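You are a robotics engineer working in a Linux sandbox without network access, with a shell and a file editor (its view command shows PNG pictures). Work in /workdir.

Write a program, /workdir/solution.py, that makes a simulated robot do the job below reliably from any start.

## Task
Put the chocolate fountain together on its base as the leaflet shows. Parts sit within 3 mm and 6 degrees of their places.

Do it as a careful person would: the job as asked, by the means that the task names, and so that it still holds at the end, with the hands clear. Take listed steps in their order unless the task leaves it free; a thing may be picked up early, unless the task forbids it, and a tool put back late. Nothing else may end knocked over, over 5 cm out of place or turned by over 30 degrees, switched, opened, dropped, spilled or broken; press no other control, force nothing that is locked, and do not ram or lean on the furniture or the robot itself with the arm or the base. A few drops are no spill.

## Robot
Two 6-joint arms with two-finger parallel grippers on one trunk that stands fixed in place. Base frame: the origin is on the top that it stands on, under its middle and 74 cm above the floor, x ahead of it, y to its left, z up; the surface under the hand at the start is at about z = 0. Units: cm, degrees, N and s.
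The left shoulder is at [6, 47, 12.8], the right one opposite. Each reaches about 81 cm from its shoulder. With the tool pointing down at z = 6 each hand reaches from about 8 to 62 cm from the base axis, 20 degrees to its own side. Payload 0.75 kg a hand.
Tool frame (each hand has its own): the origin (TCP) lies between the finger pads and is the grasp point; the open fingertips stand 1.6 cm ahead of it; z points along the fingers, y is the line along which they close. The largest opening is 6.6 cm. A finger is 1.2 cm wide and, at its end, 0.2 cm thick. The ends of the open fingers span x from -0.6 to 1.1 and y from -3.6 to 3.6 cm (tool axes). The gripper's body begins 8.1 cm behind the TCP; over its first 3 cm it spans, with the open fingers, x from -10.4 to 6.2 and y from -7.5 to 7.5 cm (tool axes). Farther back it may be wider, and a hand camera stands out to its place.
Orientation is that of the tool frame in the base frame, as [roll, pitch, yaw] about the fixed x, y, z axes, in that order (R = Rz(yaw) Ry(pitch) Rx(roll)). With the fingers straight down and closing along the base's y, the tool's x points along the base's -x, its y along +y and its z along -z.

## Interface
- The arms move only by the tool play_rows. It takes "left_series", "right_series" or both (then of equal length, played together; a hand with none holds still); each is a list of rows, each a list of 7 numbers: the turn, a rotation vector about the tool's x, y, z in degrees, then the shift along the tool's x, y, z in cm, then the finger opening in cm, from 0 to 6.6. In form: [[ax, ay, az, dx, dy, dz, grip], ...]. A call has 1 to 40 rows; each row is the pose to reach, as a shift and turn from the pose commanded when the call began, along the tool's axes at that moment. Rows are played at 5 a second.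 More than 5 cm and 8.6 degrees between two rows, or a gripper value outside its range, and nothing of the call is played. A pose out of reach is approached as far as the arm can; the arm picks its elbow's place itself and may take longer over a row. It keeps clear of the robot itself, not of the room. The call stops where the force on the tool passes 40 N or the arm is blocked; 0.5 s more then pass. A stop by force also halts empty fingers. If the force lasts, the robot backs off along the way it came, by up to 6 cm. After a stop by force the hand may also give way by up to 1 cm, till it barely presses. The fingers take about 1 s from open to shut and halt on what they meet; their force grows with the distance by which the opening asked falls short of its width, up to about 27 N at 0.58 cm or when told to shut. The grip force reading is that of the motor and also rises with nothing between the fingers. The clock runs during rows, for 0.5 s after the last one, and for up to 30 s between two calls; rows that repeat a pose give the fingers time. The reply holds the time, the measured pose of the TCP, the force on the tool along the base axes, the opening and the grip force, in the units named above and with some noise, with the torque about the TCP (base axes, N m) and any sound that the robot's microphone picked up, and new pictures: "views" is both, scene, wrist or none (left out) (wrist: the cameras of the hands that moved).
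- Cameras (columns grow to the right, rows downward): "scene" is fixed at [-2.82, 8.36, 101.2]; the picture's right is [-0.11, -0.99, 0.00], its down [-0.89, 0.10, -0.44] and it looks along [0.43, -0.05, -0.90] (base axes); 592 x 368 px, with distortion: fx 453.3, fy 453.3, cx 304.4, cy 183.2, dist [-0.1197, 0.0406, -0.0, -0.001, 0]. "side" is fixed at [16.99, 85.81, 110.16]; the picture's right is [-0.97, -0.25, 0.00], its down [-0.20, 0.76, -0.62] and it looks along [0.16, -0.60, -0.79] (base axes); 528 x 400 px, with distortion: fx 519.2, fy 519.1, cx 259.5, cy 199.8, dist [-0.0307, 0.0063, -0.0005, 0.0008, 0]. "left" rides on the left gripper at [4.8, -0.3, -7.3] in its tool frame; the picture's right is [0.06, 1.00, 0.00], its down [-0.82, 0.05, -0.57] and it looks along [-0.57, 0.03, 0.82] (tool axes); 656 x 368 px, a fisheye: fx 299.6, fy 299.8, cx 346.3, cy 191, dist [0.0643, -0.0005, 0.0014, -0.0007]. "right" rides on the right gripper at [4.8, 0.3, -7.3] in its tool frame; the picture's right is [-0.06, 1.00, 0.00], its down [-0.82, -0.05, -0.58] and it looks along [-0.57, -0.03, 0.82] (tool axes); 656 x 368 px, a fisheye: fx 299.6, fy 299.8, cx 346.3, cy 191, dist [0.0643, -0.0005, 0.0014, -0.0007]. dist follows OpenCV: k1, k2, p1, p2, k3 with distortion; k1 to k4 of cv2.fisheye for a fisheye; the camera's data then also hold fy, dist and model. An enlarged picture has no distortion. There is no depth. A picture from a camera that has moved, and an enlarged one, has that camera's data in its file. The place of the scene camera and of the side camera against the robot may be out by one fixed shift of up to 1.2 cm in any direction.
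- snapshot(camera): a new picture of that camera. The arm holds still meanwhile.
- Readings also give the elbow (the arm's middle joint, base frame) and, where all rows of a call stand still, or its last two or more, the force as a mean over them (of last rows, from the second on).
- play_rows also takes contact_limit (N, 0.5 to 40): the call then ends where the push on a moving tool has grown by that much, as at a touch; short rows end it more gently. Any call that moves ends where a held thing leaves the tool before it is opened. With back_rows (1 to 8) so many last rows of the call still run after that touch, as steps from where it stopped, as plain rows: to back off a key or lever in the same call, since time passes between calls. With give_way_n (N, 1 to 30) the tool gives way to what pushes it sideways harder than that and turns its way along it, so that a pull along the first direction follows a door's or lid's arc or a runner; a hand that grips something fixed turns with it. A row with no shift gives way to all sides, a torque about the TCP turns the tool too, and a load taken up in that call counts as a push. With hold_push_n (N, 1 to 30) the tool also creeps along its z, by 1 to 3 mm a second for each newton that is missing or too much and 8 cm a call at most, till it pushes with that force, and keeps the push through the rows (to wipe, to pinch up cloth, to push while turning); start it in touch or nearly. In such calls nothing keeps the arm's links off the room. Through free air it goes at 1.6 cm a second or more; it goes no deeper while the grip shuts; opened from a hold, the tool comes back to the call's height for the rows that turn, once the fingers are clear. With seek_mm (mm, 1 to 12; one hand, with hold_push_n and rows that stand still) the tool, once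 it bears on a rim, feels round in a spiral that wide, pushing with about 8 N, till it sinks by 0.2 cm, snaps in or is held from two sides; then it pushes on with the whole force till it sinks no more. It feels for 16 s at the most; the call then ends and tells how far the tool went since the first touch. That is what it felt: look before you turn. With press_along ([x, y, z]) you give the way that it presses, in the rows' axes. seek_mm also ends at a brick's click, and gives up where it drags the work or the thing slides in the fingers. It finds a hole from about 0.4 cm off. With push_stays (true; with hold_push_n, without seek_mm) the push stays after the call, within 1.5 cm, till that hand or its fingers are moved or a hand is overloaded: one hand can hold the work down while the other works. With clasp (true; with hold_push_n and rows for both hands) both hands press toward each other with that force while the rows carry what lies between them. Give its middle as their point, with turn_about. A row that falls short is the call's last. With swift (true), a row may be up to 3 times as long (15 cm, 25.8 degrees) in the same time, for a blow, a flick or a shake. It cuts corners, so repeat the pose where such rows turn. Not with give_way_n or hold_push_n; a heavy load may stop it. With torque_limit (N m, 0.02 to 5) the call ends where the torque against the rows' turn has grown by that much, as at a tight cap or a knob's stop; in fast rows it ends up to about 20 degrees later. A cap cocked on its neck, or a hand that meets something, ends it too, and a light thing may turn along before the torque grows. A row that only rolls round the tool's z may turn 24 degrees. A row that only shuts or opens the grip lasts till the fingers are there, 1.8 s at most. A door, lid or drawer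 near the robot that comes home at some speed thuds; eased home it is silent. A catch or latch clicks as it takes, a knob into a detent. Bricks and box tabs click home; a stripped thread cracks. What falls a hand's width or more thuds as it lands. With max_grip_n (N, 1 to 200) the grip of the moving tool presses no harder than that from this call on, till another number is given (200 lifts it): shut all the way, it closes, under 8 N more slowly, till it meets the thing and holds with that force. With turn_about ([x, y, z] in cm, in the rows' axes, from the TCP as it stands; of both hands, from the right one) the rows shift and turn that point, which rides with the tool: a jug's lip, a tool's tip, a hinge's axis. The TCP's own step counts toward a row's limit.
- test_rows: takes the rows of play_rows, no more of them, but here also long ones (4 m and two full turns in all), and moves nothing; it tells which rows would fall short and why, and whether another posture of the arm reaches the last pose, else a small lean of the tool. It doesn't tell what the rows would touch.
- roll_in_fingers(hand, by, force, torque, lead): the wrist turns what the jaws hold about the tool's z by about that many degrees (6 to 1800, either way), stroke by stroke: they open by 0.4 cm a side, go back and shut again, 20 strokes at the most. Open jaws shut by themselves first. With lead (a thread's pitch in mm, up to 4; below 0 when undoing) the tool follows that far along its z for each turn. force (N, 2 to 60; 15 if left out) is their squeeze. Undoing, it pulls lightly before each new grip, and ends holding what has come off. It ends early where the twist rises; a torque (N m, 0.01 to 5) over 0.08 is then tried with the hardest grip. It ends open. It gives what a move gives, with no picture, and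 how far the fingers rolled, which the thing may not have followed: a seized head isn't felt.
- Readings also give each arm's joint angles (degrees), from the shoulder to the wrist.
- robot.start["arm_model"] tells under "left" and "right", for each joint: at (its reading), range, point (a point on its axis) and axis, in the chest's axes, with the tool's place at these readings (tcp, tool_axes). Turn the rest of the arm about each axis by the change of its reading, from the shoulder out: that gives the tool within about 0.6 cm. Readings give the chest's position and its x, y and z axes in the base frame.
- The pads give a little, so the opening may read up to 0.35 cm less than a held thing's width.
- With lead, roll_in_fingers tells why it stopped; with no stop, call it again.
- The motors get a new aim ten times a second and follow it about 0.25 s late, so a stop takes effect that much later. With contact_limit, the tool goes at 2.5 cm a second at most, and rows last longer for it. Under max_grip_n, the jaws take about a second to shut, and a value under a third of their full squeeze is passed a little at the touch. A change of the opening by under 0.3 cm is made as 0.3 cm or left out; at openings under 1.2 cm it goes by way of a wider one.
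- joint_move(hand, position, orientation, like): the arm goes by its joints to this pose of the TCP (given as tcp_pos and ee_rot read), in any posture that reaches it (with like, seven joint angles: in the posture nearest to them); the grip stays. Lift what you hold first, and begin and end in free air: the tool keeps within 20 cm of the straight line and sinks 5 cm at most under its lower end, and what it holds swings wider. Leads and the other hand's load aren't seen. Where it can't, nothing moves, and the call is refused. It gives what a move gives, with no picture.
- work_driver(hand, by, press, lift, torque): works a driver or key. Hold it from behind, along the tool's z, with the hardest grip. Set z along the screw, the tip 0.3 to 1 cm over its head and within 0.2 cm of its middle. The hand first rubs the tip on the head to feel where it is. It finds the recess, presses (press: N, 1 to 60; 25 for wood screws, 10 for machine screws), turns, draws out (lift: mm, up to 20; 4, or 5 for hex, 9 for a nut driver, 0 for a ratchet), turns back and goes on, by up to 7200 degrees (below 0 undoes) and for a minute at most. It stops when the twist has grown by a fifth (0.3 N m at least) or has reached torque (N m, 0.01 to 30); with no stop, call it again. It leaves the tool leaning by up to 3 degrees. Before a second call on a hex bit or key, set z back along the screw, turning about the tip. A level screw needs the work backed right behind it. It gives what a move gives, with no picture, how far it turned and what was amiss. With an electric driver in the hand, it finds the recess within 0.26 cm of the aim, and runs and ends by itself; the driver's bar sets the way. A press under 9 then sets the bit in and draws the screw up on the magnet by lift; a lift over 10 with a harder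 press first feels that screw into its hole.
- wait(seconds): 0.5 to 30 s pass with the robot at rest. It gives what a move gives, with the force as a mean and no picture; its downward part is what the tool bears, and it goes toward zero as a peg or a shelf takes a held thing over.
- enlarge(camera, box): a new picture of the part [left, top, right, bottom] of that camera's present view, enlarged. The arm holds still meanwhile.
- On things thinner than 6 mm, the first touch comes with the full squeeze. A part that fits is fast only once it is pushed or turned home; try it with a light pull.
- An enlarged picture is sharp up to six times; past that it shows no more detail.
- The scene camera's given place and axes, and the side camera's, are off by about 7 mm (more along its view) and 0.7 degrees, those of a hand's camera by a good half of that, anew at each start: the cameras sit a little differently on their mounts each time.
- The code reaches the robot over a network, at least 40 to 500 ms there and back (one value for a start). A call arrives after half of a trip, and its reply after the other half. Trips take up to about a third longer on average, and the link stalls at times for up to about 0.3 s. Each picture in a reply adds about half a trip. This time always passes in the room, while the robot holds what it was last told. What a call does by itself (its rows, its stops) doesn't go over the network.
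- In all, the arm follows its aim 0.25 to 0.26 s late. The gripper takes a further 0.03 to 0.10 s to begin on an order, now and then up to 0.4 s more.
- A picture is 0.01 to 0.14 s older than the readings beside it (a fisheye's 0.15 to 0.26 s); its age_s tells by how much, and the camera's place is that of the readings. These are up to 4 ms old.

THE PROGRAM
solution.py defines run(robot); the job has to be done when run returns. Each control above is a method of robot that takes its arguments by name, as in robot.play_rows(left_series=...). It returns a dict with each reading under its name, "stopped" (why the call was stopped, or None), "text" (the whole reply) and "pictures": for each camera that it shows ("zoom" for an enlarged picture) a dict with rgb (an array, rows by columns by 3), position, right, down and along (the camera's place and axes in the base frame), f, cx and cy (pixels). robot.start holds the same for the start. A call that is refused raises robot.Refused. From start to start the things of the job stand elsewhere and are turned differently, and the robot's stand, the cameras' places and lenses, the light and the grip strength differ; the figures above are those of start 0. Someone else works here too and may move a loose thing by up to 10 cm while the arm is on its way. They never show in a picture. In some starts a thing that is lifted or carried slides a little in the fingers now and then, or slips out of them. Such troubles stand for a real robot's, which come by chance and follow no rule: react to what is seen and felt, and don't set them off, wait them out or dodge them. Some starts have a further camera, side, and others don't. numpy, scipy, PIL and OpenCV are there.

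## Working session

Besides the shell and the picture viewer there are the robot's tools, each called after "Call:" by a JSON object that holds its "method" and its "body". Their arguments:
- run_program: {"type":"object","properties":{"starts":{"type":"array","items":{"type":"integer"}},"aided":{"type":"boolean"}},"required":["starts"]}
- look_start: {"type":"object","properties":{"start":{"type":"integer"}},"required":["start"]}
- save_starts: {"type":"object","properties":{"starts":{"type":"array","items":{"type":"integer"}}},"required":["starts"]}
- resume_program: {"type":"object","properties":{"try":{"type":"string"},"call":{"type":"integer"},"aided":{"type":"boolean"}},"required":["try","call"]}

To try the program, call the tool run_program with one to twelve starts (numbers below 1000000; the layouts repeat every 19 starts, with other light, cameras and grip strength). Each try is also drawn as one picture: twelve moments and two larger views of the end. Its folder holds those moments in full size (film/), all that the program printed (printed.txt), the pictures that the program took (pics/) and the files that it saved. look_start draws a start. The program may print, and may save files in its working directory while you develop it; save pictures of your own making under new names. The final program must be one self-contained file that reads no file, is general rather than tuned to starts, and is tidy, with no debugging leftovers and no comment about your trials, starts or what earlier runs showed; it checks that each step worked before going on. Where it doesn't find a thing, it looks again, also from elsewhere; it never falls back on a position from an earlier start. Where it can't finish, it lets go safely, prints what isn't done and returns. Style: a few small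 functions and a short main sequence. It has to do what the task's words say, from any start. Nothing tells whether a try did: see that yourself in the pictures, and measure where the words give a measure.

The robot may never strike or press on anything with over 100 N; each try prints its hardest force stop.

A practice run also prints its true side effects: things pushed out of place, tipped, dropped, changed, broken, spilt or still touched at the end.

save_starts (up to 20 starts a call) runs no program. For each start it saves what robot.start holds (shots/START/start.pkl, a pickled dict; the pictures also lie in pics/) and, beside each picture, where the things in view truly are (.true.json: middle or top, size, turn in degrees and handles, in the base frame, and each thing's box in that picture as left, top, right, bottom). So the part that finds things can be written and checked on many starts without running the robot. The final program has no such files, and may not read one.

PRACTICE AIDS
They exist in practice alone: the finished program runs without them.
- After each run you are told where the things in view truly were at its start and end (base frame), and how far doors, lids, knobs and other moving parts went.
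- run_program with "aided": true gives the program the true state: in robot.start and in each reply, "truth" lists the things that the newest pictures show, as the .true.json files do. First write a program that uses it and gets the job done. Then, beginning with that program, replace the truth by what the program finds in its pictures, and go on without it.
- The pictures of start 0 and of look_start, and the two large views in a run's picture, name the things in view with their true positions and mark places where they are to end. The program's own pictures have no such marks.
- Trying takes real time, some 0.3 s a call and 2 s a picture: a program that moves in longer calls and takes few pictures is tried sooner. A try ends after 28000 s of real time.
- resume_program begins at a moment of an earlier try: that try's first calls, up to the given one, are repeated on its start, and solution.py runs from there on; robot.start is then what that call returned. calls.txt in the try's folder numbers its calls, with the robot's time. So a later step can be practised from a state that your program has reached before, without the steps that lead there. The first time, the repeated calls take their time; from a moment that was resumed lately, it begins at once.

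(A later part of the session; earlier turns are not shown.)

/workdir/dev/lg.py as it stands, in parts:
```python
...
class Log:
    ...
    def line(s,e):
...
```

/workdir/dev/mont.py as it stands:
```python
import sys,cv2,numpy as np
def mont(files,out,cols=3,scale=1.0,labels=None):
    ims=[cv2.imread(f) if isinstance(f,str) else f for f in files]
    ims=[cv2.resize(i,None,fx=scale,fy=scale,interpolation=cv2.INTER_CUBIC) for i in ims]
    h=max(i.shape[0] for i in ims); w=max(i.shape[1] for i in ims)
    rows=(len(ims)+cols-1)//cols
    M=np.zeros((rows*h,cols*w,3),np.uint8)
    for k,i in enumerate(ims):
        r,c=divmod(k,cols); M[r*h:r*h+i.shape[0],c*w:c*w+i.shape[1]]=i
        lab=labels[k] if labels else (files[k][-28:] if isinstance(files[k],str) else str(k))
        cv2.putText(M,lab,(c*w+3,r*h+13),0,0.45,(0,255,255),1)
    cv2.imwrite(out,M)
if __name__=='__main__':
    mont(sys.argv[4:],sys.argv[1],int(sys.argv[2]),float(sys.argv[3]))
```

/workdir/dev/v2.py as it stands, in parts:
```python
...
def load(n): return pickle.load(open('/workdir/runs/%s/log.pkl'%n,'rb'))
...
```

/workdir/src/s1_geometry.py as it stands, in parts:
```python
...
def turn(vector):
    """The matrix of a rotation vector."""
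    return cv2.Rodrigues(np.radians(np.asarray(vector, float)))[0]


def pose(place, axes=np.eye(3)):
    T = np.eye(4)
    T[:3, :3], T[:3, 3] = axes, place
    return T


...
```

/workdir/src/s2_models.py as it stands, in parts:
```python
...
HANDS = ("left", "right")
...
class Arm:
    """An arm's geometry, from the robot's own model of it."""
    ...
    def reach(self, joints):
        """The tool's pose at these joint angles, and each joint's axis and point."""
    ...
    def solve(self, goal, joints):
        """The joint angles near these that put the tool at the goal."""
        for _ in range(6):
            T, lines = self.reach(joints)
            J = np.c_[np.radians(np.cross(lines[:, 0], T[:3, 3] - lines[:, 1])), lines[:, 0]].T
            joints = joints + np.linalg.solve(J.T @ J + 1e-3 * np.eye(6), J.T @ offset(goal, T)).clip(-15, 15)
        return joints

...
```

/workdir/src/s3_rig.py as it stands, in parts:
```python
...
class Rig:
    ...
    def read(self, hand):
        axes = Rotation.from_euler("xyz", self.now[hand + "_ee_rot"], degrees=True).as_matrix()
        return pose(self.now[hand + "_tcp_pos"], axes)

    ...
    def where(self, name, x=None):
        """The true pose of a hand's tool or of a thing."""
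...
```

```bash
cd /workdir; cat src/s4_paths.py src/s6_job.py; cat dev/aided_survey.py dev/debug.py build.sh
```

```text
# ---------------------------------------------------------------- ways through the room

BOARD = 1.0  # the height of the parts board's top


def other(hand):
    return HANDS[hand == "left"]


def held(rig, hand):
    return [name for name, parent in rig.parent.items() if parent == hand]


def balls(opening):
    """Balls (x, y, z, radius) that fill a hand, in the tool frame."""
    on_finger = HAND_BALLS[:, 2:3] > -7
    return HAND_BALLS + on_finger * np.sign(HAND_BALLS) * [0, (opening - OPEN) / 2, 0, 0]


class Room:
    """What a hand has to keep clear of: the table, what stands behind it, the things and the other hand."""

    def __init__(self, rig, hand, but=(), opening=None, others=None):
        self.balls = balls(opening or rig.gap(hand))
        self.body = len(self.balls)
        for name in set(held(rig, hand)) - set(but):
            corners = apply(np.linalg.inv(rig.where(hand)) @ rig.where(name), SHAPES[name].corners)
            self.balls = np.r_[self.balls, np.c_[corners, np.zeros(len(corners))]]
        things = [name for name, parent in rig.parent.items() if parent != hand and name not in but]
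        self.drums = [(np.linalg.inv(rig.where(n)), *SHAPES[n].corners.max(0)[[0, 2]]) for n in things]
        self.drums.append((np.eye(4), 7.0, 100.0))
        self.wall = rig.where("base")[0, 3] + 18 if "base" in rig.parent else 50.0
        others = [rig.where(other(hand))] if others is None else others
        self.others = np.array([np.r_[apply(T, ball[:3]), ball[3]] for T in others for ball in HAND_BALLS]).reshape(-1, 4)

    def crowding(self, poses, margin=2.5):
        """How near the hand comes to anything at these poses: 0 if clear by the margin, over 1 if it touches."""
        points = np.vstack([apply(T, self.balls[:, :3]) for T in poses])
        sizes = np.tile(self.balls[:, 3], len(poses))
        gaps = [points[:, 2] - BOARD + 0.7 * margin, self.wall - points[:, 0] + 0.5 * np.maximum(points[:, 2] - 17, 0)]
        for back, radius, height in self.drums:
            x, y, z = apply(back, points).T
            outside = np.array([np.hypot(x, y) - radius, np.maximum(z - height, -z)])
            gaps.append(np.linalg.norm(np.maximum(outside, 0), axis=0) + np.minimum(outside.max(0), 0))
        apart = np.linalg.norm(points[:, None] - self.others[:, :3], axis=2) - self.others[:, 3] - margin
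        gaps.append(apart.min(1, initial=99))
        return np.sum(np.maximum(1 - (np.array(gaps) - sizes).min(1) / margin, 0) ** 2)


def along(start, goal, count=10):
    return [nudged(start, offset(goal, start) * u) for u in np.arange(1, count + 1) / count]


def raised(T, height):
    return shifted(T, UP * max(height - T[2, 3], 0))


def travel(rig, hand, goal, speed=3.0):
    """Go to a pose by the lowest way that is clear."""
    room, start = Room(rig, hand), rig.where(hand)

    def cost(route):
        poses = [T for a, b in zip([start, *route], route) for T in along(a, b, 12)]
        detour = sum(np.linalg.norm(offset(b, a)[:3]) for a, b in zip([start, *route], route))
        return 4 * room.crowding(poses, 3.5) + max(map(rig.arms[hand].strain, poses[::3])) + 0.004 * detour

    routes = [[raised(start, low), raised(goal, high), goal] for low in range(0, 42, 5) for high in {0, low}]
    for stop in min(routes, key=cost):
        if abs(offset(stop, rig.where(hand))).max() > 1.0:
            rig.move(hand, stop, speed)


def park(rig, hand):
    """Take a hand out of the way and out of the cameras' view."""
    side = np.sign(rig.arms[hand].shoulder[1])
    travel(rig, hand, pose(rig.arms[hand].shoulder + [20, 10 * side, 15], turn(UP * 27 * side) @ leaning(0)), 3.8)


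def viewpoint(rig, hand, focus, bearing, lean, distance):
    """The tool's pose from which its camera sees the focus between the fingers."""
    axes = turn(UP * bearing) @ leaning(lean)
    eye = apply(rig.mounts[hand], rig.robot.start["pictures"][hand]["position"])
    return pose(focus - axes @ (eye + distance * (turn([0, -24, 0]) @ UP)), axes)


def watch(rig, hand, focus, bearing, lean=28, others=None, ignore=()):
    """Bring a hand's camera to a free view of the focus, looking along the bearing if it can."""
    room = Room(rig, hand, others=others)
    solids = list(rig.solids(but=(*HANDS, "base", *ignore)).values())
    eye = apply(rig.mounts[hand], rig.robot.start["pictures"][hand]["position"])

    def cost(view):
        T = viewpoint(rig, hand, focus, bearing + view[0], lean + view[1], view[2])
        blocked = hidden(focus + rings([(2.5, -1), (2.5, 1)], 4), apply(T, eye), solids).mean()
        return 4 * room.crowding([T], 4.0) + 2 * rig.arms[hand].strain(T) + 3 * blocked + np.abs(view - [0, 0, 27]) @ [0.008, 0.02, 0.04]

    best = min(np.array(list(product(range(-180, 180, 15), (-10, 0, 10), (27, 31, 35, 40)))), key=cost)
    travel(rig, hand, viewpoint(rig, hand, focus, bearing + best[0], lean + best[1], best[2]), 3.8)


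def heading(way):
    return np.degrees(np.arctan2(way[1], way[0]))


# ---------------------------------------------------------------- picking up

def grasp(name, bearing, lean):
    """The tool's pose on a part, in the part's frame."""
    axes = turn(UP * bearing) @ leaning(lean)
    return pose(UP * PARTS[name].hold - axes @ PAD, axes)


def backed(T, distance):
    return T @ pose(-UP * distance)


def opening(name):
    return min(PARTS[name].width + 2.2, OPEN)


def over(name):
    """The height from which a part is lowered onto the fountain."""
    return {"auger": 4.5, "tube": 22.3}.get(name, 17.6)


def turns(name):
    """The angles about its axis at which a part fits."""
    return range(0, 360, 90 if name == "auger" else 15)


def placing_cost(rig, room, hand, name, onto, hold):
    poses = [onto @ pose(UP * height) @ hold for height in (over(name), PARTS[name].seat)]
    return sum(map(rig.arms[hand].strain, poses)) + 2 * room.crowding([*poses, backed(poses[1], 7)])


def fountain(rig):
    return [name for name, parent in rig.parent.items() if "base" in (name, parent)]


def plan_grasp(rig, name):
    """The hand, and its pose on the part, with which picking up and placing are easiest."""
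    part, T, plans = PARTS[name], rig.where(name), []
    for hand in HANDS:
        picking = Room(rig, hand, [name], opening(name), others=[])
        placing, onto, now = Room(rig, hand, [name, *fountain(rig)], others=[]), rig.where(part.onto), rig.where(hand)
        for lean in range(part.leans[0], part.leans[1] + 1, 5):
            ends = {b: placing_cost(rig, placing, hand, name, onto, grasp(name, b, lean)) for b in range(0, 360, 15)}
            for bearing in ends:
                G = T @ grasp(name, bearing, lean)
                poses = [G, backed(G, 5), backed(G, 10), shifted(G, UP * 8)]
                cost = sum(map(rig.arms[hand].strain, poses)) / 2 + 3 * picking.crowding(poses) + 0.01 * lean
                cost += min(ends[(bearing + a) % 360] for a in turns(name)) + 0.002 * between(G[:3, 1], now[:3, 1])
                plans.append((cost, hand, grasp(name, bearing, lean)))
    return min(plans, key=lambda plan: plan[0])[1:]


def pick(rig, name):
    """Take a part and lift it a little; gives the hand."""
    hand = None
    for _ in range(2):
        was, (hand, hold) = hand, plan_grasp(rig, name)
        if hand != was:
            park(rig, other(hand))
        rig.grip[hand] = opening(name)
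        travel(rig, hand, backed(rig.where(name) @ hold, 10))
        if not rig.look(hand, [name]):
            raise Trouble("it is not where it was")
    rig.move(hand, backed(rig.where(name) @ hold, 4), speed=1.5)
    if not rig.look(hand, [name]):
        raise Trouble("it is not where it was")
    rig.move(hand, backed(rig.where(name) @ hold, 1), speed=1.0)
    rig.settle(hand, rig.where(name) @ hold, near=0.1)
    rig.set_grip(hand, 0.0)
    if not -0.45 < rig.gap(hand) - PARTS[name].width < 0.15:
        raise Trouble("the fingers did not close on it properly")
    rig.put(name, hand, rig.where(name), doubt(0.15, 2.0))
    rig.move(hand, shifted(rig.where(hand), UP * 3), speed=0.8)
    if not rig.look(hand, [name]):
        raise Trouble("it is not in the hand")
    return hand


# ---------------------------------------------------------------- putting on

class Placing:
    """A held part on its way down the fountain's axis."""

    def __init__(self, rig, hand, name):
        self.rig, self.hand, self.name, self.part = rig, hand, name, PARTS[name]
        room, onto = Room(rig, hand, fountain(rig) + [name], others=[]), rig.where(self.part.onto)

        def cost(angle):
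            hold = spun(angle) @ self.hold()
            swing = between((onto @ hold)[:3, 1], rig.where(hand)[:3, 1])
            return placing_cost(rig, room, hand, name, onto, hold) + 0.001 * swing

        self.angle = min(turns(name), key=cost)

    def hold(self):
        return np.linalg.inv(self.rig.where(self.name)) @ self.rig.where(self.hand)

    def goal(self, height):
        """The tool's pose that has the part on the axis at this height."""
        return self.rig.where(self.part.onto) @ pose(UP * height) @ spun(self.angle) @ self.hold()

    def foot(self):
        return apply(np.linalg.inv(self.rig.where(self.part.onto)), self.rig.where(self.name)[:3, 3])

    def look(self):
        """Look with both hands' cameras; tells how far that changed the belief about the part's foot."""
        rig, before = self.rig, self.foot()
        rig.loosen(self.name, doubt(0.06, 0.8))
        reach = max(SHAPES[self.name].corners[:, 0].max(), 3.0) + 0.7
        points = apply(rig.where(self.name), rings([(reach, -2.5), (reach, 5)]))
        names = list(dict.fromkeys([self.name, self.part.onto, "base"]))
        seen = rig.look(other(self.hand), names, points) + rig.look(self.hand, names, points)
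        if self.name not in seen:
            raise Trouble("it is not in the hand")
        return np.linalg.norm(self.foot() - before)

    def line_up(self, height):
        for _ in range(3):
            self.rig.settle(self.hand, self.goal(height), near=0.12, tries=3)
            if self.look() < 0.12:
                break

    def lower(self, height, step=0.3):
        """Go down till the height is reached or the arm falls behind its command; gives by how much."""
        behind = 0.0
        while self.foot()[2] > height and behind < 1.2:
            before = self.foot()[2]
            self.rig.move(self.hand, self.goal(before - step), speed=step)
            behind = max(behind + step - (before - self.foot()[2]), 0.0)
        return behind


def place(rig, hand, name):
    part, placing = PARTS[name], Placing(rig, hand, name)
    top, bottom = placing.goal(over(name)), placing.goal(part.seat)
    focus = apply(rig.where(part.onto), UP * ((part.gates[0] + part.gates[-1]) / 2 + 0.5))
    watch(rig, other(hand), focus, heading(-top[:3, 2]), others=[top, bottom, rig.where(hand)], ignore=fountain(rig))
    rig.look(other(hand), list(dict.fromkeys(["base", part.onto])))
    travel(rig, hand, placing.goal(over(name)), speed=2.0)
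    rig.loosen(name, doubt(0.2, 2.0))
    placing.line_up(over(name))
    for gate in part.gates:
        placing.lower(gate + 1.6, step=0.8)
        placing.line_up(gate + 0.7)
        behind = placing.lower(gate - 0.45)
        if placing.foot()[2] > gate - 0.4:
            rig.move(hand, shifted(rig.where(hand), UP * (behind - 0.5)))
            axis = -rig.where(hand)[2, :3]
            rig.play(hand, np.zeros((2, 6)), hold_push_n=5, seek_mm=4, press_along=axis.tolist())
            placing.look()
    placing.lower(part.seat + 1.0, step=0.6)
    behind = placing.lower(part.seat - 1)
    rig.move(hand, shifted(rig.where(hand), UP * (behind - 0.3)))
    rig.set_grip(hand, opening(name))
    rig.put(name, "base", rig.where(name), doubt(0.25, 2.0))
    rig.move(hand, backed(rig.where(hand), 9), speed=1.5)
    rig.look(other(hand), [name, part.onto])
    rig.look(hand, [name, part.onto])


def calibrate(rig):
    """Learn the arms' errors from views of the base, and how its square pin is turned."""
    for hand in HANDS:
        focus = apply(rig.where("base"), UP * 6)
        for bearing, lean in ((35, 25), (-35, 25), (0, 12)):
            watch(rig, hand, focus, heading(focus - rig.arms[hand].shoulder) + bearing, lean)
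            rig.look(hand, ["base"])
        rig.look(hand, ["base", "pin"], focus + rings([(3.2, -1.5), (3.2, 1)]))
        park(rig, hand)


def run(robot):
    rig = Rig(robot)
    for hand in HANDS:
        rig.see(hand, dict(robot.start["pictures"][hand]), hand)
    for hand in HANDS:
        park(rig, hand)
    survey(rig)
    calibrate(rig)
    for name in PARTS:
        try:
            place(rig, pick(rig, name), name)
        except Trouble as trouble:
            print(name, trouble)
            return
    for hand in HANDS:
        park(rig, hand)


def survey(rig):
    rig.call("snapshot",camera="scene")
    if "side" in rig.robot.start["pictures"]: rig.call("snapshot",camera="side")
    b=np.array(_TRUTH[_NAMES['base']]['centre'])
    for dy in (-31,0,31): rig.picture("scene",b+np.array(list(product((-19,19),(dy-18,dy+18),(-5,3)))))
    for name in ["base",*PARTS]:
        t=_TRUTH[_NAMES[name]]; T=pose(np.array(t['centre'])-UP*t['size'][2]/2,turn(UP*t['yaw']))
        flat=name in("base","auger")
        rig.put(name,None,T,doubt([1,1,0.1 if flat else 0.4],0.2 if name=="base" else 1 if flat else 4+t['tilt']/2,5 if name=="auger" else 0.01))
        rig.look("scene",[name])
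    rig.put("pin","base",rig.where("base")@pose(UP*5)@spun(30),doubt(0.01,0.1,26))


# ================================================================ development log
import pickle as _pk, time as _tm, traceback as _tb, inspect as _in
_NAMES={'base':'chocolate fountain base','auger':'fountain auger','tube':'fountain tube','large':'large fountain tier','medium':'medium fountain tier','small':'small fountain tier','guide':'auger guide','crown':'fountain crown'}
_LOG=[]; _TRUTH={}; _RIG=[]; _N=[0]; _PICS=[]
def _stack():
    f=_in.currentframe().f_back; out=[]
    while f is not None:
        n=f.f_code.co_name
        if n=='run' and out: break
        if not n.startswith(('_','<')) and n not in('call','play'): out.append(n)
        f=f.f_back
    return '/'.join(out[::-1])
def _state(rig):
    return {n:rig.where(n) for n in list(rig.parent)+list(HANDS)}
_call=Rig.call
def _call2(self,name,**kw):
    if not _RIG: _RIG.append(self)
    r=_call(self,name,**kw); _N[0]+=1
    for t in r.get('truth') or []: _TRUTH[t['name']]=t
    e={k:v for k,v in self.now.items() if k not in('pictures','arm_model','truth')}
    e.update(kind='call',n=_N[0],call=name,args=kw,stack=_stack(),truth=r.get('truth'),state=_state(self),parent=dict(self.parent),cpu=_tm.process_time(),x=self.x.copy())
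    for k,p in (r.get('pictures') or {}).items(): _keep(p); e['pic']=p['_id']
    _LOG.append(e); return r
Rig.call=_call2
def _keep(p):
    if '_id' not in p:
        p['_id']=len(_PICS); q={k:v for k,v in p.items() if isinstance(k,str) and k not in('rgb','gradients','half')}; q['jpg']=cv2.imencode('.jpg',p['rgb'][...,::-1],[1,97,cv2.IMWRITE_JPEG_SAMPLING_FACTOR,cv2.IMWRITE_JPEG_SAMPLING_FACTOR_444])[1]; _PICS.append(q)
_see=Rig.see; _locate=locate; _LAST=[None]
def locate(picture,shape,T,spread,others=()):
    f=_locate(picture,shape,T,spread,others); _LAST[0]=(T,spread,tuple(f)); return f
def _see2(self,camera,picture,name,*a,**k):
    _keep(picture); fr=self.frame(camera); solids={n:fr@S for n,S in _state(self).items()}
    ok=_see(self,camera,picture,name,*a,**k)
    _LOG.append(dict(kind='see',n=_N[0],camera=camera,name=name,pic=picture['_id'],T=_LAST[0][0],spread=_LAST[0][1],fit=_LAST[0][2],ok=ok,solids=solids,gaps={h:self.gap(h) for h in HANDS},stack=_stack(),state=_state(self),x=self.x.copy(),sd=np.sqrt(np.abs(np.diag(self.P)))))
    return ok
Rig.see=_see2
_run=run
def run(robot):
    for t in robot.start.get('truth') or []: _TRUTH[t['name']]=t
    try: _run(robot)
    except Exception: print(_tb.format_exc()[-900:])
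    finally:
        _pk.dump(dict(log=_LOG,pics=_PICS,at=_RIG[0].at if _RIG else None),open('log.pkl','wb'))
        print('calls',_N[0],'pics',len(_PICS),'cpu',round(_tm.process_time()),'clock',_RIG[0].now['clock'] if _RIG else 0)
#!/bin/bash
cd /workdir; cat src/s*.py "$@" > solution.py; python3 -c "import ast;ast.parse(open('/workdir/solution.py').read())"; wc -l solution.py
```

```bash
cd /workdir; cat dev/lg.py dev/fake.py dev/v2.py dev/lay.py; ls runs/007_start0 | head -20; cat runs/007_start0/printed.txt | head -30
```

```text
from v2 import *
class Log:
    def __init__(s,run):
        d=pickle.load(open(glob.glob('/workdir/runs/%s*/log.pkl'%run)[0] if not run.startswith('/') else run,'rb')); s.L=d['log']; s.P=d['pics']; s.at=d['at']
    def pic(s,i):
        p=dict(s.P[i]); p['rgb']=cv2.imdecode(p.pop('jpg'),1)[...,::-1].copy(); return p
    def shape(s,e,n): return fingers(e['gaps'][n]) if n in HANDS else SHAPES[n]
    def others(s,e): return [(s.shape(e,n),T) for n,T in e['solids'].items() if n!=e['name']]
    def tru(s,n,name):
        for e in s.L:
            if e['kind']=='call' and e['n']==n and name in NAMES: return truth(e,name)
    def sees(s,a=0,b=9999,name=None): return [e for e in s.L if e['kind']=='see' and a<=e['n']<=b and name in(None,e['name'])]
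    def over(s,n,size=400,pred=False,crop=None):
        es=s.sees(n,n); p=s.pic(es[0]['pic']); im=p['rgb'][...,::-1].copy()
        for e,c in zip(es,((0,0,255),(0,255,0),(255,0,255),(0,255,255))):
            for q in visible_edges(p,s.shape(e,e['name']),e['T'] if pred else e['fit'][0],s.others(e),9)[0]: cv2.circle(im,(int(q[0]*8),int(q[1]*8)),11,c,-1,cv2.LINE_AA,3)
        k=size/max(im.shape); return cv2.resize(im,None,fx=k,fy=k,interpolation=cv2.INTER_AREA)
    def line(s,e):
        f=lambda v,k=2:'['+' '.join('%.*f'%(k,x) for x in v)+']'
        if e['kind']=='see':
            T,inf,sc,cnt=e['fit']; o=offset(T,e['T']); t=s.tru(e['n'],e['name']); err=''
            if t: S=e['state'][e['name']]; err='err'+f(apply(S,UP*t['size'][2]/2)-t['centre'])+' tilt %.1f/%d'%(between(S[:3,2],UP),t['tilt'])
            return '%3d  see %-5s %-6s %s %.2f n%-4d m%-3.0f d%s%s %s'%(e['n'],e['camera'],e['name'],'ok ' if e['ok'] else 'NO ',sc,cnt,o@np.linalg.solve(e['spread'],o),f(o[:3]),f(o[3:],1),err)
        if e['call']!='play_rows': return None
        h=[k for k in e['args'] if k.endswith('series')][0][:-7]; rows=e['args'][h+'_series']; S=e['state']; x=''
        for n,p in e['parent'].items():
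            if p==h and PARTS[n].onto in S: R=np.linalg.inv(S[PARTS[n].onto])@S[n]; x='%s%s t%.1f'%(n[:3],f(R[:3,3]),between(R[:3,2],UP))
        cmd=S[h][:3,:3]@np.array(rows[-1][3:6])
        return '%3d %s %-22s r%-2d c%s p%s F%s g%.2f %s %s'%(e['n'],h[0].upper(),e['stack'][-22:],len(rows),f(cmd),f(S[h][:3,3]),f(e[h+'_wrist_force'],0),e[h+'_finger_gap'],x,(e['stopped'] or '')[:60])
    def show(s,a,b,kind=None):
        for e in s.L:
            if a<=e['n']<=b and kind in(None,e['kind']):
                l=s.line(e)
                if l: print(l)
if __name__=='__main__':
    g=Log(sys.argv[1])
    if sys.argv[2]=='pic': mont([g.over(abs(int(n)),int(sys.argv[4]),int(n)<0) for n in sys.argv[5:]],'/workdir/view/%s.png'%sys.argv[3],max(1300//int(sys.argv[4]),1),1,labels=sys.argv[5:])
    else: g.show(int(sys.argv[2]),int(sys.argv[3]),(sys.argv[4:] or [None])[0])
"""kinematic stand-in for the robot: no pictures (fits are stubbed), to shake out planning bugs"""
from v2 import *
import time
class Fake:
    def __init__(s,n):
        s.start=pickle.load(open(f'/workdir/shots/{n}/start.pkl','rb')); s.arms={h:Arm(s.start,h) for h in HANDS}
        s.q={h:s.arms[h].rest.copy() for h in HANDS}; s.gap=dict.fromkeys(HANDS,6.6); s.width=0; s.worst=[]; s.clock=0
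        s.th={}
        for f in glob.glob(f'/workdir/shots/{n}/pics/*.true.json'):
            for t in json.load(open(f))['things']: s.th[t['name']]=t
    def reply(s):
        r={'stopped':None,'clock':s.clock}
        for h in HANDS:
            T=s.arms[h].reach(s.q[h])[0]; r[h+'_tcp_pos']=T[:3,3]; r[h+'_ee_rot']=Rotation.from_matrix(T[:3,:3]).as_euler('xyz',degrees=True)
            r[h+'_joint angles']=list(np.insert(s.q[h],2,0)); r[h+'_finger_gap']=s.gap[h]
        return r
    def play_rows(s,**kw):
        for h in HANDS:
            rows=kw.get(h+'_series')
            if rows:
                assert len(rows)<=40
                a=s.arms[h]; T0=a.reach(s.q[h])[0]; prev=np.eye(4); rg=np.array(s.start['arm_model'][h]['range'])[a.used]
                for r in rows:
                    D=pose(r[3:6],turn(r[:3])); o=offset(D,prev); prev=D
                    assert np.linalg.norm(o[:3])<=5 and np.linalg.norm(o[3:])<=8.6,o
                    q=a.solve(T0@D,s.q[h]); s.worst.append((np.abs(q-s.q[h]).max(),np.minimum(q-rg[:,0],rg[:,1]-q).min(),q[2],abs(q[4]),h,q.round(0))); s.q[h]=q
                s.gap[h]=max(rows[-1][6],s.width); s.clock+=len(rows)/5+.5
        return s.reply()
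def go(n):
    R=Fake(n); rig=Rig(R); Rig.look=lambda s,c,names,points=None: list(names); out=[]
    for h in HANDS: park(rig,h)
    for k in ['base',*PARTS]: rig.put(k,None,tpose(R.th[NAMES[k]]),doubt(1,1))
    rig.put('pin','base',rig.where('base')@pose(UP*5),doubt(.01,.1))
    calibrate(rig)
    def rep(k):
        w=R.worst; out.append('%s dq%.0f lim%.0f elb%.0f j5%.0f'%(k,max(x[0] for x in w),min(x[1] for x in w),min(x[2] for x in w),min(x[3] for x in w))); R.worst=[]
    rep('cal')
    for k in PARTS:
        R.width=PARTS[k].width-.1; h=pick(rig,k); lean=between(rig.where(h)[:3,2],-UP)
        pl=Placing.lower
        def low(s,height,step=.3):
            if height<s.part.seat: s.rig.move(s.hand,s.goal(s.part.seat)); return .3
            return pl(s,height,step)
        Placing.lower=low; place(rig,h,k); Placing.lower=pl; rep('%s %s%.0f'%(k[:3],h[0].upper(),lean))
    print(n,round(R.clock),' | '.join(out))
if __name__=='__main__':
    for n in sys.argv[1:]: t=time.time(); go(int(n))
    print(time.time()-t)
import sys,pickle,glob,json
sys.path.insert(0,'/workdir/dev'); sys.path.insert(0,'/workdir/src')
for _f in sorted(glob.glob('/workdir/src/s*.py')): exec(compile(open(_f).read(),_f,'exec'))
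from mont import mont
np.set_printoptions(precision=3,suppress=True,linewidth=200)
NAMES={'base':'chocolate fountain base','auger':'fountain auger','tube':'fountain tube','large':'large fountain tier','medium':'medium fountain tier','small':'small fountain tier','guide':'auger guide','crown':'fountain crown'}
def draw(pic,things,crop=None,size=None,others=(),spacing=7,cols=((0,0,255),(0,255,0),(255,0,255),(0,255,255))):
    im=pic['rgb'][...,::-1].copy(); s=1; o=np.zeros(2)
    Q=[visible_edges(pic,sh,T,[t for t in things if t[0] is not sh]+list(others),spacing)[0] for sh,T in things]
    P=np.vstack(Q) if Q else np.zeros((0,2))
    if size and not len(P): return cv2.resize(im,(size,size))
    if crop is not None and len(P):
        c=(P.min(0)+P.max(0))/2; r=(P.max(0)-P.min(0)).max()/2+crop; s=size/(2*r); o=c-r
        im=cv2.warpAffine(im,np.array([[s,0,-o[0]*s],[0,s,-o[1]*s]]),(size,size),flags=cv2.INTER_CUBIC)
    for k,P in enumerate(Q):
        for p in np.clip((P-o)*s,-9,9999): cv2.circle(im,(int(round(p[0]*8)),int(round(p[1]*8))),7,cols[k%4],-1,cv2.LINE_AA,3)
    return im
def truth(e,k):
    for t in e.get('truth') or []:
        if t['name']==NAMES[k]: return t
def tpose(t): return pose(np.array(t['centre'])-UP*t['size'][2]/2,turn(UP*t['yaw']))
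def load(n): return pickle.load(open('/workdir/runs/%s/log.pkl'%n,'rb'))
def pic(e): return list(e['pictures'].values())[0]
def bundle(build,th,views,sd,rounds=(4,3,2,1.5,1.2,1,1),say=True):
    """build(th)->shape; views: [picture,T,others]; generic finite differences by nearest edge points"""
    from scipy.spatial import cKDTree
    th=np.array(th,float); sd=np.array(sd,float); n=len(th); Ts=[v[1] for v in views]
    for blur in rounds:
        sh=build(th); var=[build(th+e*sd*0.1) for e in np.eye(n)]; D=[]
        for (p,_,oth),T in zip(views,Ts):
            px,nr,flow,J=visible_edges(p,sh,T,oth,5); eye=apply(np.linalg.inv(T),p['position']); st=5*np.linalg.norm(apply(T,sh.corners.mean(0))-p['position'])/p['f']
            e0=sh.edges(eye,st); k=cKDTree(project(p,apply(T,e0[:,:3]))).query(px)[1]; q=e0[k]; G=np.zeros((len(px),n))
            for j,v in enumerate(var):
                e1=v.edges(eye,st/4); d,m=cKDTree(e1*[1,1,1,.3,.3,.3]).query(q*[1,1,1,.3,.3,.3]); dv=e1[m,:3]-q[:,:3]; dv-=e1[m,3:]*np.sum(dv*e1[m,3:],1)[:,None]
                G[:,j]=np.where(np.linalg.norm(dv,axis=1)<0.05,np.sum((dv@T[:3,:3].T)*J[:,:3],1),0)/(sd[j]*0.1)
            D.append((J,G,*crossings(p,px,nr,16)))
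        N=n+6*len(D); d=np.zeros(N)
        for it in range(8):
            H=np.diag(np.r_[1/sd**2,np.tile([1,1,1,.1,.1,.01],len(D))]); g=np.zeros(N)
            for j,(J,G,sure,where) in enumerate(D):
                idx=np.r_[np.arange(n),n+6*j+np.arange(6)]; A=np.c_[G,J]; cur=A@d[idx]
                K=sure*np.exp(-0.5*((where-cur[:,None])/blur)**2); m=K.sum(1); aim=(K*where).sum(1)/(m+1e-9); w=m/(m+.3)/blur**2/4
                H[np.ix_(idx,idx)]+=A.T@(A*w[:,None]); g[idx]+=A.T@(w*aim)
            d=np.linalg.solve(H,g)
        th=th+d[:n]; Ts=[nudged(T,d[n+6*j:][:6]) for j,T in enumerate(Ts)]
        if say: print(blur,th)
    print('sd',np.sqrt(np.diag(np.linalg.inv(H)))[:n])
    return th,Ts
import json,glob,pickle
for s in range(19):
    th={}
    for f in glob.glob(f'shots/{s}/pics/*.true.json'):
        for t in json.load(open(f))['things']: th[t['name']]=t
    st=pickle.load(open(f'shots/{s}/start.pkl','rb'))
    print('== ',s, st['left_tcp_pos'], st['right_tcp_pos'], st['chest position'], list(st['pictures']), st['pictures']['scene']['position'])
    for n,t in th.items():
        if 'size' in t and 'waffle' not in n: print('   ',n.ljust(26),t['centre'],t['size'],t['yaw'],t['tilt'],t['foot_top_z'])
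    print('   others',[n for n,t in th.items() if 'size' not in t or 'waffle' in n])
calls.txt
film
film.png
log.pkl
pics
printed.txt
solution.py
auger it is not in the hand
calls 47 pics 27 cpu 8 clock 60.8
```

```bash
cd /workdir/dev; python3 lay.py 2>&1 | head -60
```

```text
Traceback (most recent call last):
  File "/workdir/dev/lay.py", line 6, in <module>
    st=pickle.load(open(f'shots/{s}/start.pkl','rb'))
                   ~~~~^^^^^^^^^^^^^^^^^^^^^^^^^^^^^
FileNotFoundError: [Errno 2] No such file or directory: 'shots/0/start.pkl'
```

```bash
cd /workdir; python3 - <<'E'
import json,glob,pickle,numpy as np
for s in range(19):
    th={}
    for f in glob.glob(f'shots/{s}/pics/*.true.json'):
        for t in json.load(open(f))['things']: th[t['name']]=t
    st=pickle.load(open(f'shots/{s}/start.pkl','rb'))
    N={'base':'chocolate fountain base','aug':'fountain auger','tub':'fountain tube','lar':'large fountain tier','med':'medium fountain tier','sma':'small fountain tier','gui':'auger guide','cro':'fountain crown'}
    print(s,'S' if 'side' in st['pictures'] else '-',np.round(st['pictures']['scene']['position']).astype(int).tolist(),' '.join('%s(%d,%d%s)'%(k,th[v]['centre'][0],th[v]['centre'][1],',t%d'%th[v]['tilt'] if th[v]['tilt']>1 else '') for k,v in N.items() if v in th))
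E
python3 dev/mont.py view/c3_a.png 3 0.75 shots/0/pics/000_scene.png shots/1/pics/000_scene.png shots/2/pics/000_scene.png shots/6/pics/000_scene.png shots/9/pics/000_scene.png shots/12/pics/000_scene.png shots/13/pics/000_scene.png shots/15/pics/000_scene.png shots/18/pics/000_scene.png
```

```text
0 S [-3, 8, 101] base(37,8) aug(41,24) tub(50,-4,t5) lar(24,28) med(30,-25) sma(49,-24) gui(46,29) cro(22,-3,t19)
1 S [14, 35, 102] base(31,10) aug(42,23) tub(45,3) lar(40,38) med(29,-25) sma(43,-17) gui(34,26) cro(26,-6)
2 S [4, -7, 102] base(34,9) aug(39,25) tub(41,-5) lar(40,37) med(28,-18) sma(46,-23) gui(33,23) cro(22,25)
3 S [23, 8, 113] base(37,6) aug(42,21) tub(50,21,t7) lar(30,43) med(29,-30) sma(43,-31) gui(32,23) cro(30,-8)
4 S [64, -14, 101] base(36,4) aug(42,19) tub(41,-16) lar(22,25,t8) med(28,-23) sma(41,-28) gui(36,22) cro(26,-10)
5 S [59, -26, 136] base(37,9) aug(42,24) tub(41,-9) lar(23,27,t9) med(29,-21) sma(47,-20) gui(50,26,t9) cro(29,-9)
6 S [13, 20, 109] base(34,6) aug(37,24) tub(35,-10) lar(26,39) med(23,-17) sma(40,-23) gui(41,29) cro(17,-1,t21)
7 S [4, 18, 141] base(35,9) aug(43,22) tub(50,-5,t5) lar(35,38) med(28,-25) sma(43,-27) gui(49,28) cro(26,-10)
8 S [68, -22, 133] base(36,0) aug(40,15) tub(47,-15) lar(38,29) med(30,-30) sma(42,-26) gui(33,15) cro(25,-17)
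9 S [61, 9, 102] base(40,5) aug(41,23) tub(46,-8) lar(33,43) med(30,-19) sma(44,-18) gui(35,18) cro(25,-8)
10 S [55, -13, 139] base(37,7) aug(42,22) tub(44,-13) lar(28,38) med(29,-22) sma(41,-27) gui(50,8,t31) cro(21,-6,t18)
11 S [33, 12, 110] base(29,6) aug(37,20) tub(33,-10) lar(19,33) med(25,-28) sma(42,-32,t12) gui(46,25,t31) cro(26,-9)
12 S [-3, 6, 102] base(35,14) aug(39,29) tub(43,-4) lar(33,39) med(29,-19) sma(45,-22) gui(34,27) cro(29,-6)
13 S [-8, -1, 102] base(31,5) aug(36,20) tub(37,-12) lar(35,34) med(24,-20) sma(40,-26) gui(42,19) cro(24,-9)
14 S [44, 20, 105] base(33,0) aug(38,15) tub(28,-16) lar(20,32) med(25,-32) sma(37,-27) gui(32,19) cro(19,-14)
15 S [2, 10, 105] base(37,4) aug(36,18) tub(45,-15,t8) lar(32,36) med(25,-24) sma(40,-27) gui(38,23) cro(20,-11)
16 S [21, 11, 109] base(37,8) aug(42,23) tub(36,-6) lar(42,40) med(28,-26) sma(43,-16) gui(31,23) cro(44,-29)
17 S [50, 6, 105] base(34,4) aug(41,19) tub(36,-11) lar(25,33) med(30,-26) sma(46,-21) gui(33,18) cro(26,-12)
18 S [56, 1, 138] base(31,8) aug(41,22) tub(47,3) lar(44,32) med(30,-20) sma(46,-17) gui(48,16) cro(29,-7)
```

View /workdir/view/c3_a.png

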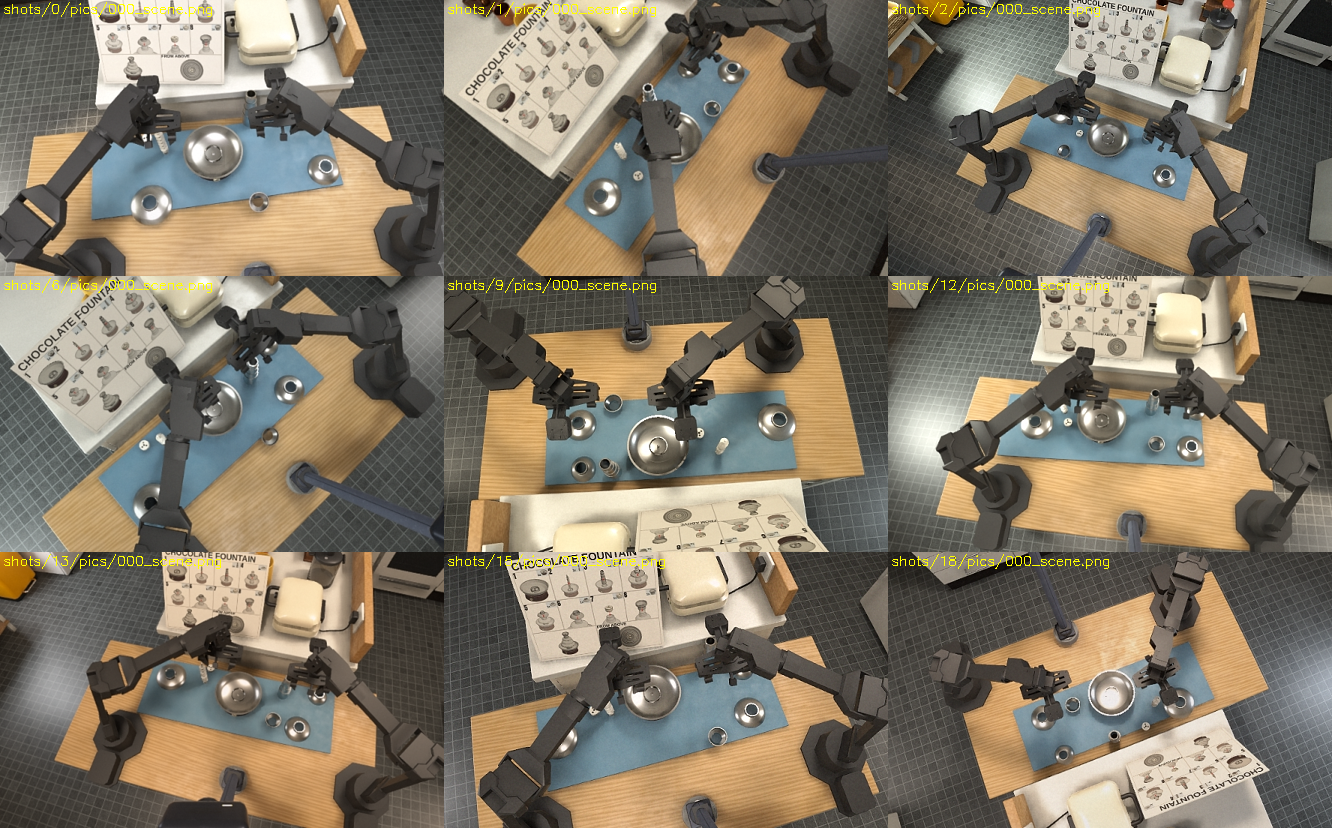

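```bash
cd /workdir/dev; cat > j1.py <<'E'
from lg import *
import matplotlib; matplotlib.use('Agg'); import matplotlib.pyplot as plt
fig,ax=plt.subplots(4,6,figsize=(18,10))
row=0
for run,s in(('007_start17',17),('007_start12',12)):
    g=Log(run); st=pickle.load(open(f'/workdir/shots/{s}/start.pkl','rb'))
    for h in HANDS:
        a=Arm(st,h); rd=lambda e:pose(e[h+'_tcp_pos'],Rotation.from_euler('xyz',e[h+'_ee_rot'],degrees=True).as_matrix())
        C=rd(st); q0=np.array(st[h+'_joint angles'])[a.used]; D=[]
        for e in g.L:
            if e['kind']=='call' and e['call']=='play_rows' and h+'_series' in e['args']:
                r=e['args'][h+'_series'][-1]; C=C@pose(r[3:6],turn(r[:3])); q=np.array(e[h+'_joint angles'])[a.used]
                qc=a.solve(a.reach(q)[0]@np.linalg.inv(rd(e))@C,q)
                D.append((qc-q,q-q0,'lower' in e['stack'] or 'set_grip' in e['stack'],e['n'])); q0=q
        L=np.array([d[0] for d in D]); M=np.array([d[1] for d in D]); c=np.array([d[2] for d in D])
        for j in range(6):
            ax[row,j].scatter(np.arcsinh(M[:,j]*5),L[:,j],c=np.where(c,'r','b'),s=8); ax[row,j].grid(); ax[row,j].set_title(f'{s} {h} j{j}')
        row+=1
plt.tight_layout(); plt.savefig('/workdir/view/c3_b.png',dpi=70)
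E
python3 j1.py; python3 -c "
import pickle;st=pickle.load(open('/workdir/shots/17/start.pkl','rb'));print(st['arm_model']['left']['range'],st['left_joint angles'])"
```

```text
[[-175.0, 175.0], [-104.0, 70.0], [0.0, 0.0], [2.0, 178.0], [-175.0, 175.0], [-105.0, 126.0], [-175.0, 175.0]] [52.1, 18.9, 0.0, 56.9, 0.0, 105.2, 51.8]Traceback (most recent call last):
  File "/workdir/dev/j1.py", line 2, in <module>
    import matplotlib; matplotlib.use('Agg'); import matplotlib.pyplot as plt
    ^^^^^^^^^^^^^^^^^
ModuleNotFoundError: No module named 'matplotlib'
```

View /workdir/view/c3_b.png

```text
The path /workdir/view/c3_b.png does not exist. Please provide a valid path.
```

```bash
cd /workdir/dev; cat > plot.py <<'E'
import cv2,numpy as np
def scat(x,y,c=None,title='',size=(220,170),ylim=None,xlim=None,line=False):
    W,H=size; im=np.full((H,W,3),255,np.uint8); x=np.array(x,float); y=np.array(y,float)
    x0,x1=xlim or (x.min()-1e-6,x.max()+1e-6); y0,y1=ylim or (y.min()-1e-6,y.max()+1e-6)
    f=lambda a,b:(int(5+(a-x0)/(x1-x0)*(W-10)),int(H-5-(b-y0)/(y1-y0)*(H-22)))
    cv2.line(im,f(x0,0),f(x1,0),(200,200,200)); cv2.line(im,f(0,y0),f(0,y1),(200,200,200))
    for i,(a,b) in enumerate(zip(x,y)):
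        cv2.circle(im,f(a,b),1,(0,0,255) if c is not None and c[i] else (200,0,0),-1)
        if line and i: cv2.line(im,f(x[i-1],y[i-1]),f(a,b),(0,150,0))
    cv2.putText(im,'%s y%.2f..%.2f'%(title,y0,y1),(3,12),0,0.38,(0,0,0)); cv2.rectangle(im,(0,0),(W-1,H-1),(0,0,0)); return im
E
python3 - <<'E'
s=open('/workdir/dev/j1.py').read()
s=s.replace("import matplotlib; matplotlib.use('Agg'); import matplotlib.pyplot as plt\nfig,ax=plt.subplots(4,6,figsize=(18,10))","from plot import *\nims=[]")
s=s.replace("ax[row,j].scatter(np.arcsinh(M[:,j]*5),L[:,j],c=np.where(c,'r','b'),s=8); ax[row,j].grid(); ax[row,j].set_title(f'{s} {h} j{j}')","ims.append(scat(np.arcsinh(M[:,j]*5),L[:,j],c,f'{s}{h[0]} j{j}'))")
s=s.replace("plt.tight_layout(); plt.savefig('/workdir/view/c3_b.png',dpi=70)","cv2.imwrite('/workdir/view/c3_b.png',np.vstack([np.hstack(ims[i:i+6]) for i in range(0,24,6)]))")
open('/workdir/dev/j1.py','w').write(s)
E
python3 j1.py
```

```text
(no output)
```

View /workdir/view/c3_b.png

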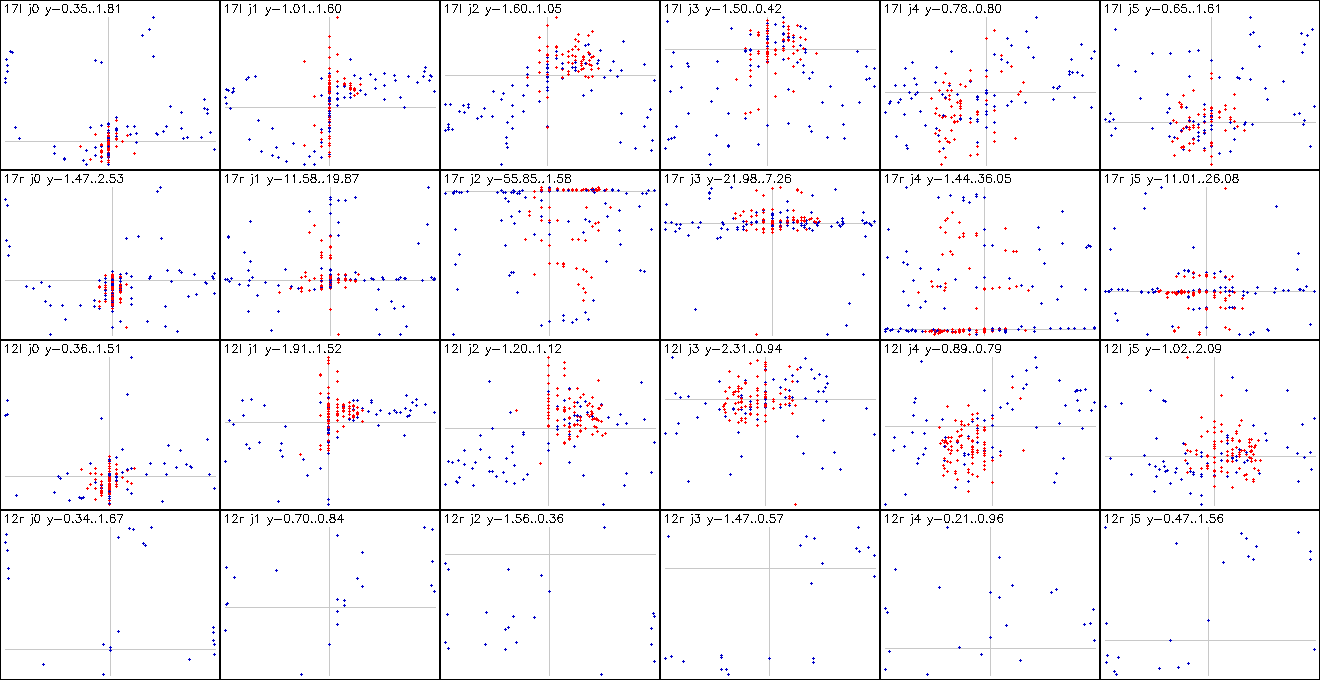

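```bash
cd /workdir/dev; cat > j2.py <<'E'
from lg import *
from plot import *
ims=[]
for run,s,h in(('007_start17',17,'left'),('007_start17',17,'right'),('007_start12',12,'left')):
    g=Log(run); st=pickle.load(open(f'/workdir/shots/{s}/start.pkl','rb'))
    a=Arm(st,h); rd=lambda e:pose(e[h+'_tcp_pos'],Rotation.from_euler('xyz',e[h+'_ee_rot'],degrees=True).as_matrix())
    prev=st; D=[]
    for e in g.L:
        if e['kind']=='call' and e['call']=='play_rows' and h+'_series' in e['args']:
            r=e['args'][h+'_series'][-1]; q=np.array(prev[h+'_joint angles'])[a.used]; F=a.reach(q)[0]
            q1=np.array(e[h+'_joint angles'])[a.used]
            small=np.linalg.norm(r[3:6])<3.5 and np.linalg.norm(r[:3])<8
            if small:
                dc=a.solve(F@pose(r[3:6],turn(r[:3])),q)-q; dm=a.solve(F@np.linalg.inv(rd(prev))@rd(e),q)-q
            else: dc=dm=q1-q
            T,L=a.reach(q1); tau=np.einsum('ij,ij->i',L[:,0],np.cross(T[:3,3]-L[:,1],e[h+'_wrist_force'])/100+e[h+'_ft_torque'])
            D.append((small,dc,dm,tau,e['stack'])); prev=e
    out=[]
    for j in range(6):
        best=[]
        for d in np.arange(0,1.2,.05):
            s_=0; err=[]
            for small,dc,dm,tau,stk in D:
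                if not small: s_=np.clip(s_+dc[j],-d,d); continue
                n=np.clip(s_+dc[j],-d,d); err.append(abs(dc[j]-(n-s_)-dm[j])); s_=np.clip(s_+dc[j]-dm[j],-d,d)
            best.append((np.mean(np.minimum(err,.5)),d))
        out.append('%.2f(%.2f/%.2f)'%(min(best)[1],min(best)[0],best[0][0]))
        sm=[d for d in D if d[0]]
        ims.append(scat([np.arcsinh(d[2][j]*5) for d in D],[d[3][j] for d in D],[d[0] for d in D],f'{s}{h[0]} tau{j}'))
    print(run,h,out)
cv2.imwrite('/workdir/view/c3_c.png',np.vstack([np.hstack(ims[i:i+6]) for i in range(0,18,6)]))
E
python3 j2.py
```

```text
007_start17 left ['0.15(0.07/0.09)', '0.70(0.13/0.17)', '0.20(0.19/0.21)', '0.10(0.13/0.13)', '0.15(0.21/0.23)', '0.25(0.17/0.19)']
007_start17 right ['0.20(0.05/0.07)', '0.80(0.11/0.20)', '0.35(0.21/0.23)', '0.15(0.20/0.21)', '0.10(0.22/0.23)', '0.15(0.21/0.22)']
007_start12 left ['0.20(0.06/0.08)', '0.55(0.15/0.19)', '0.15(0.19/0.20)', '0.15(0.21/0.22)', '0.05(0.20/0.20)', '0.10(0.25/0.27)']
```

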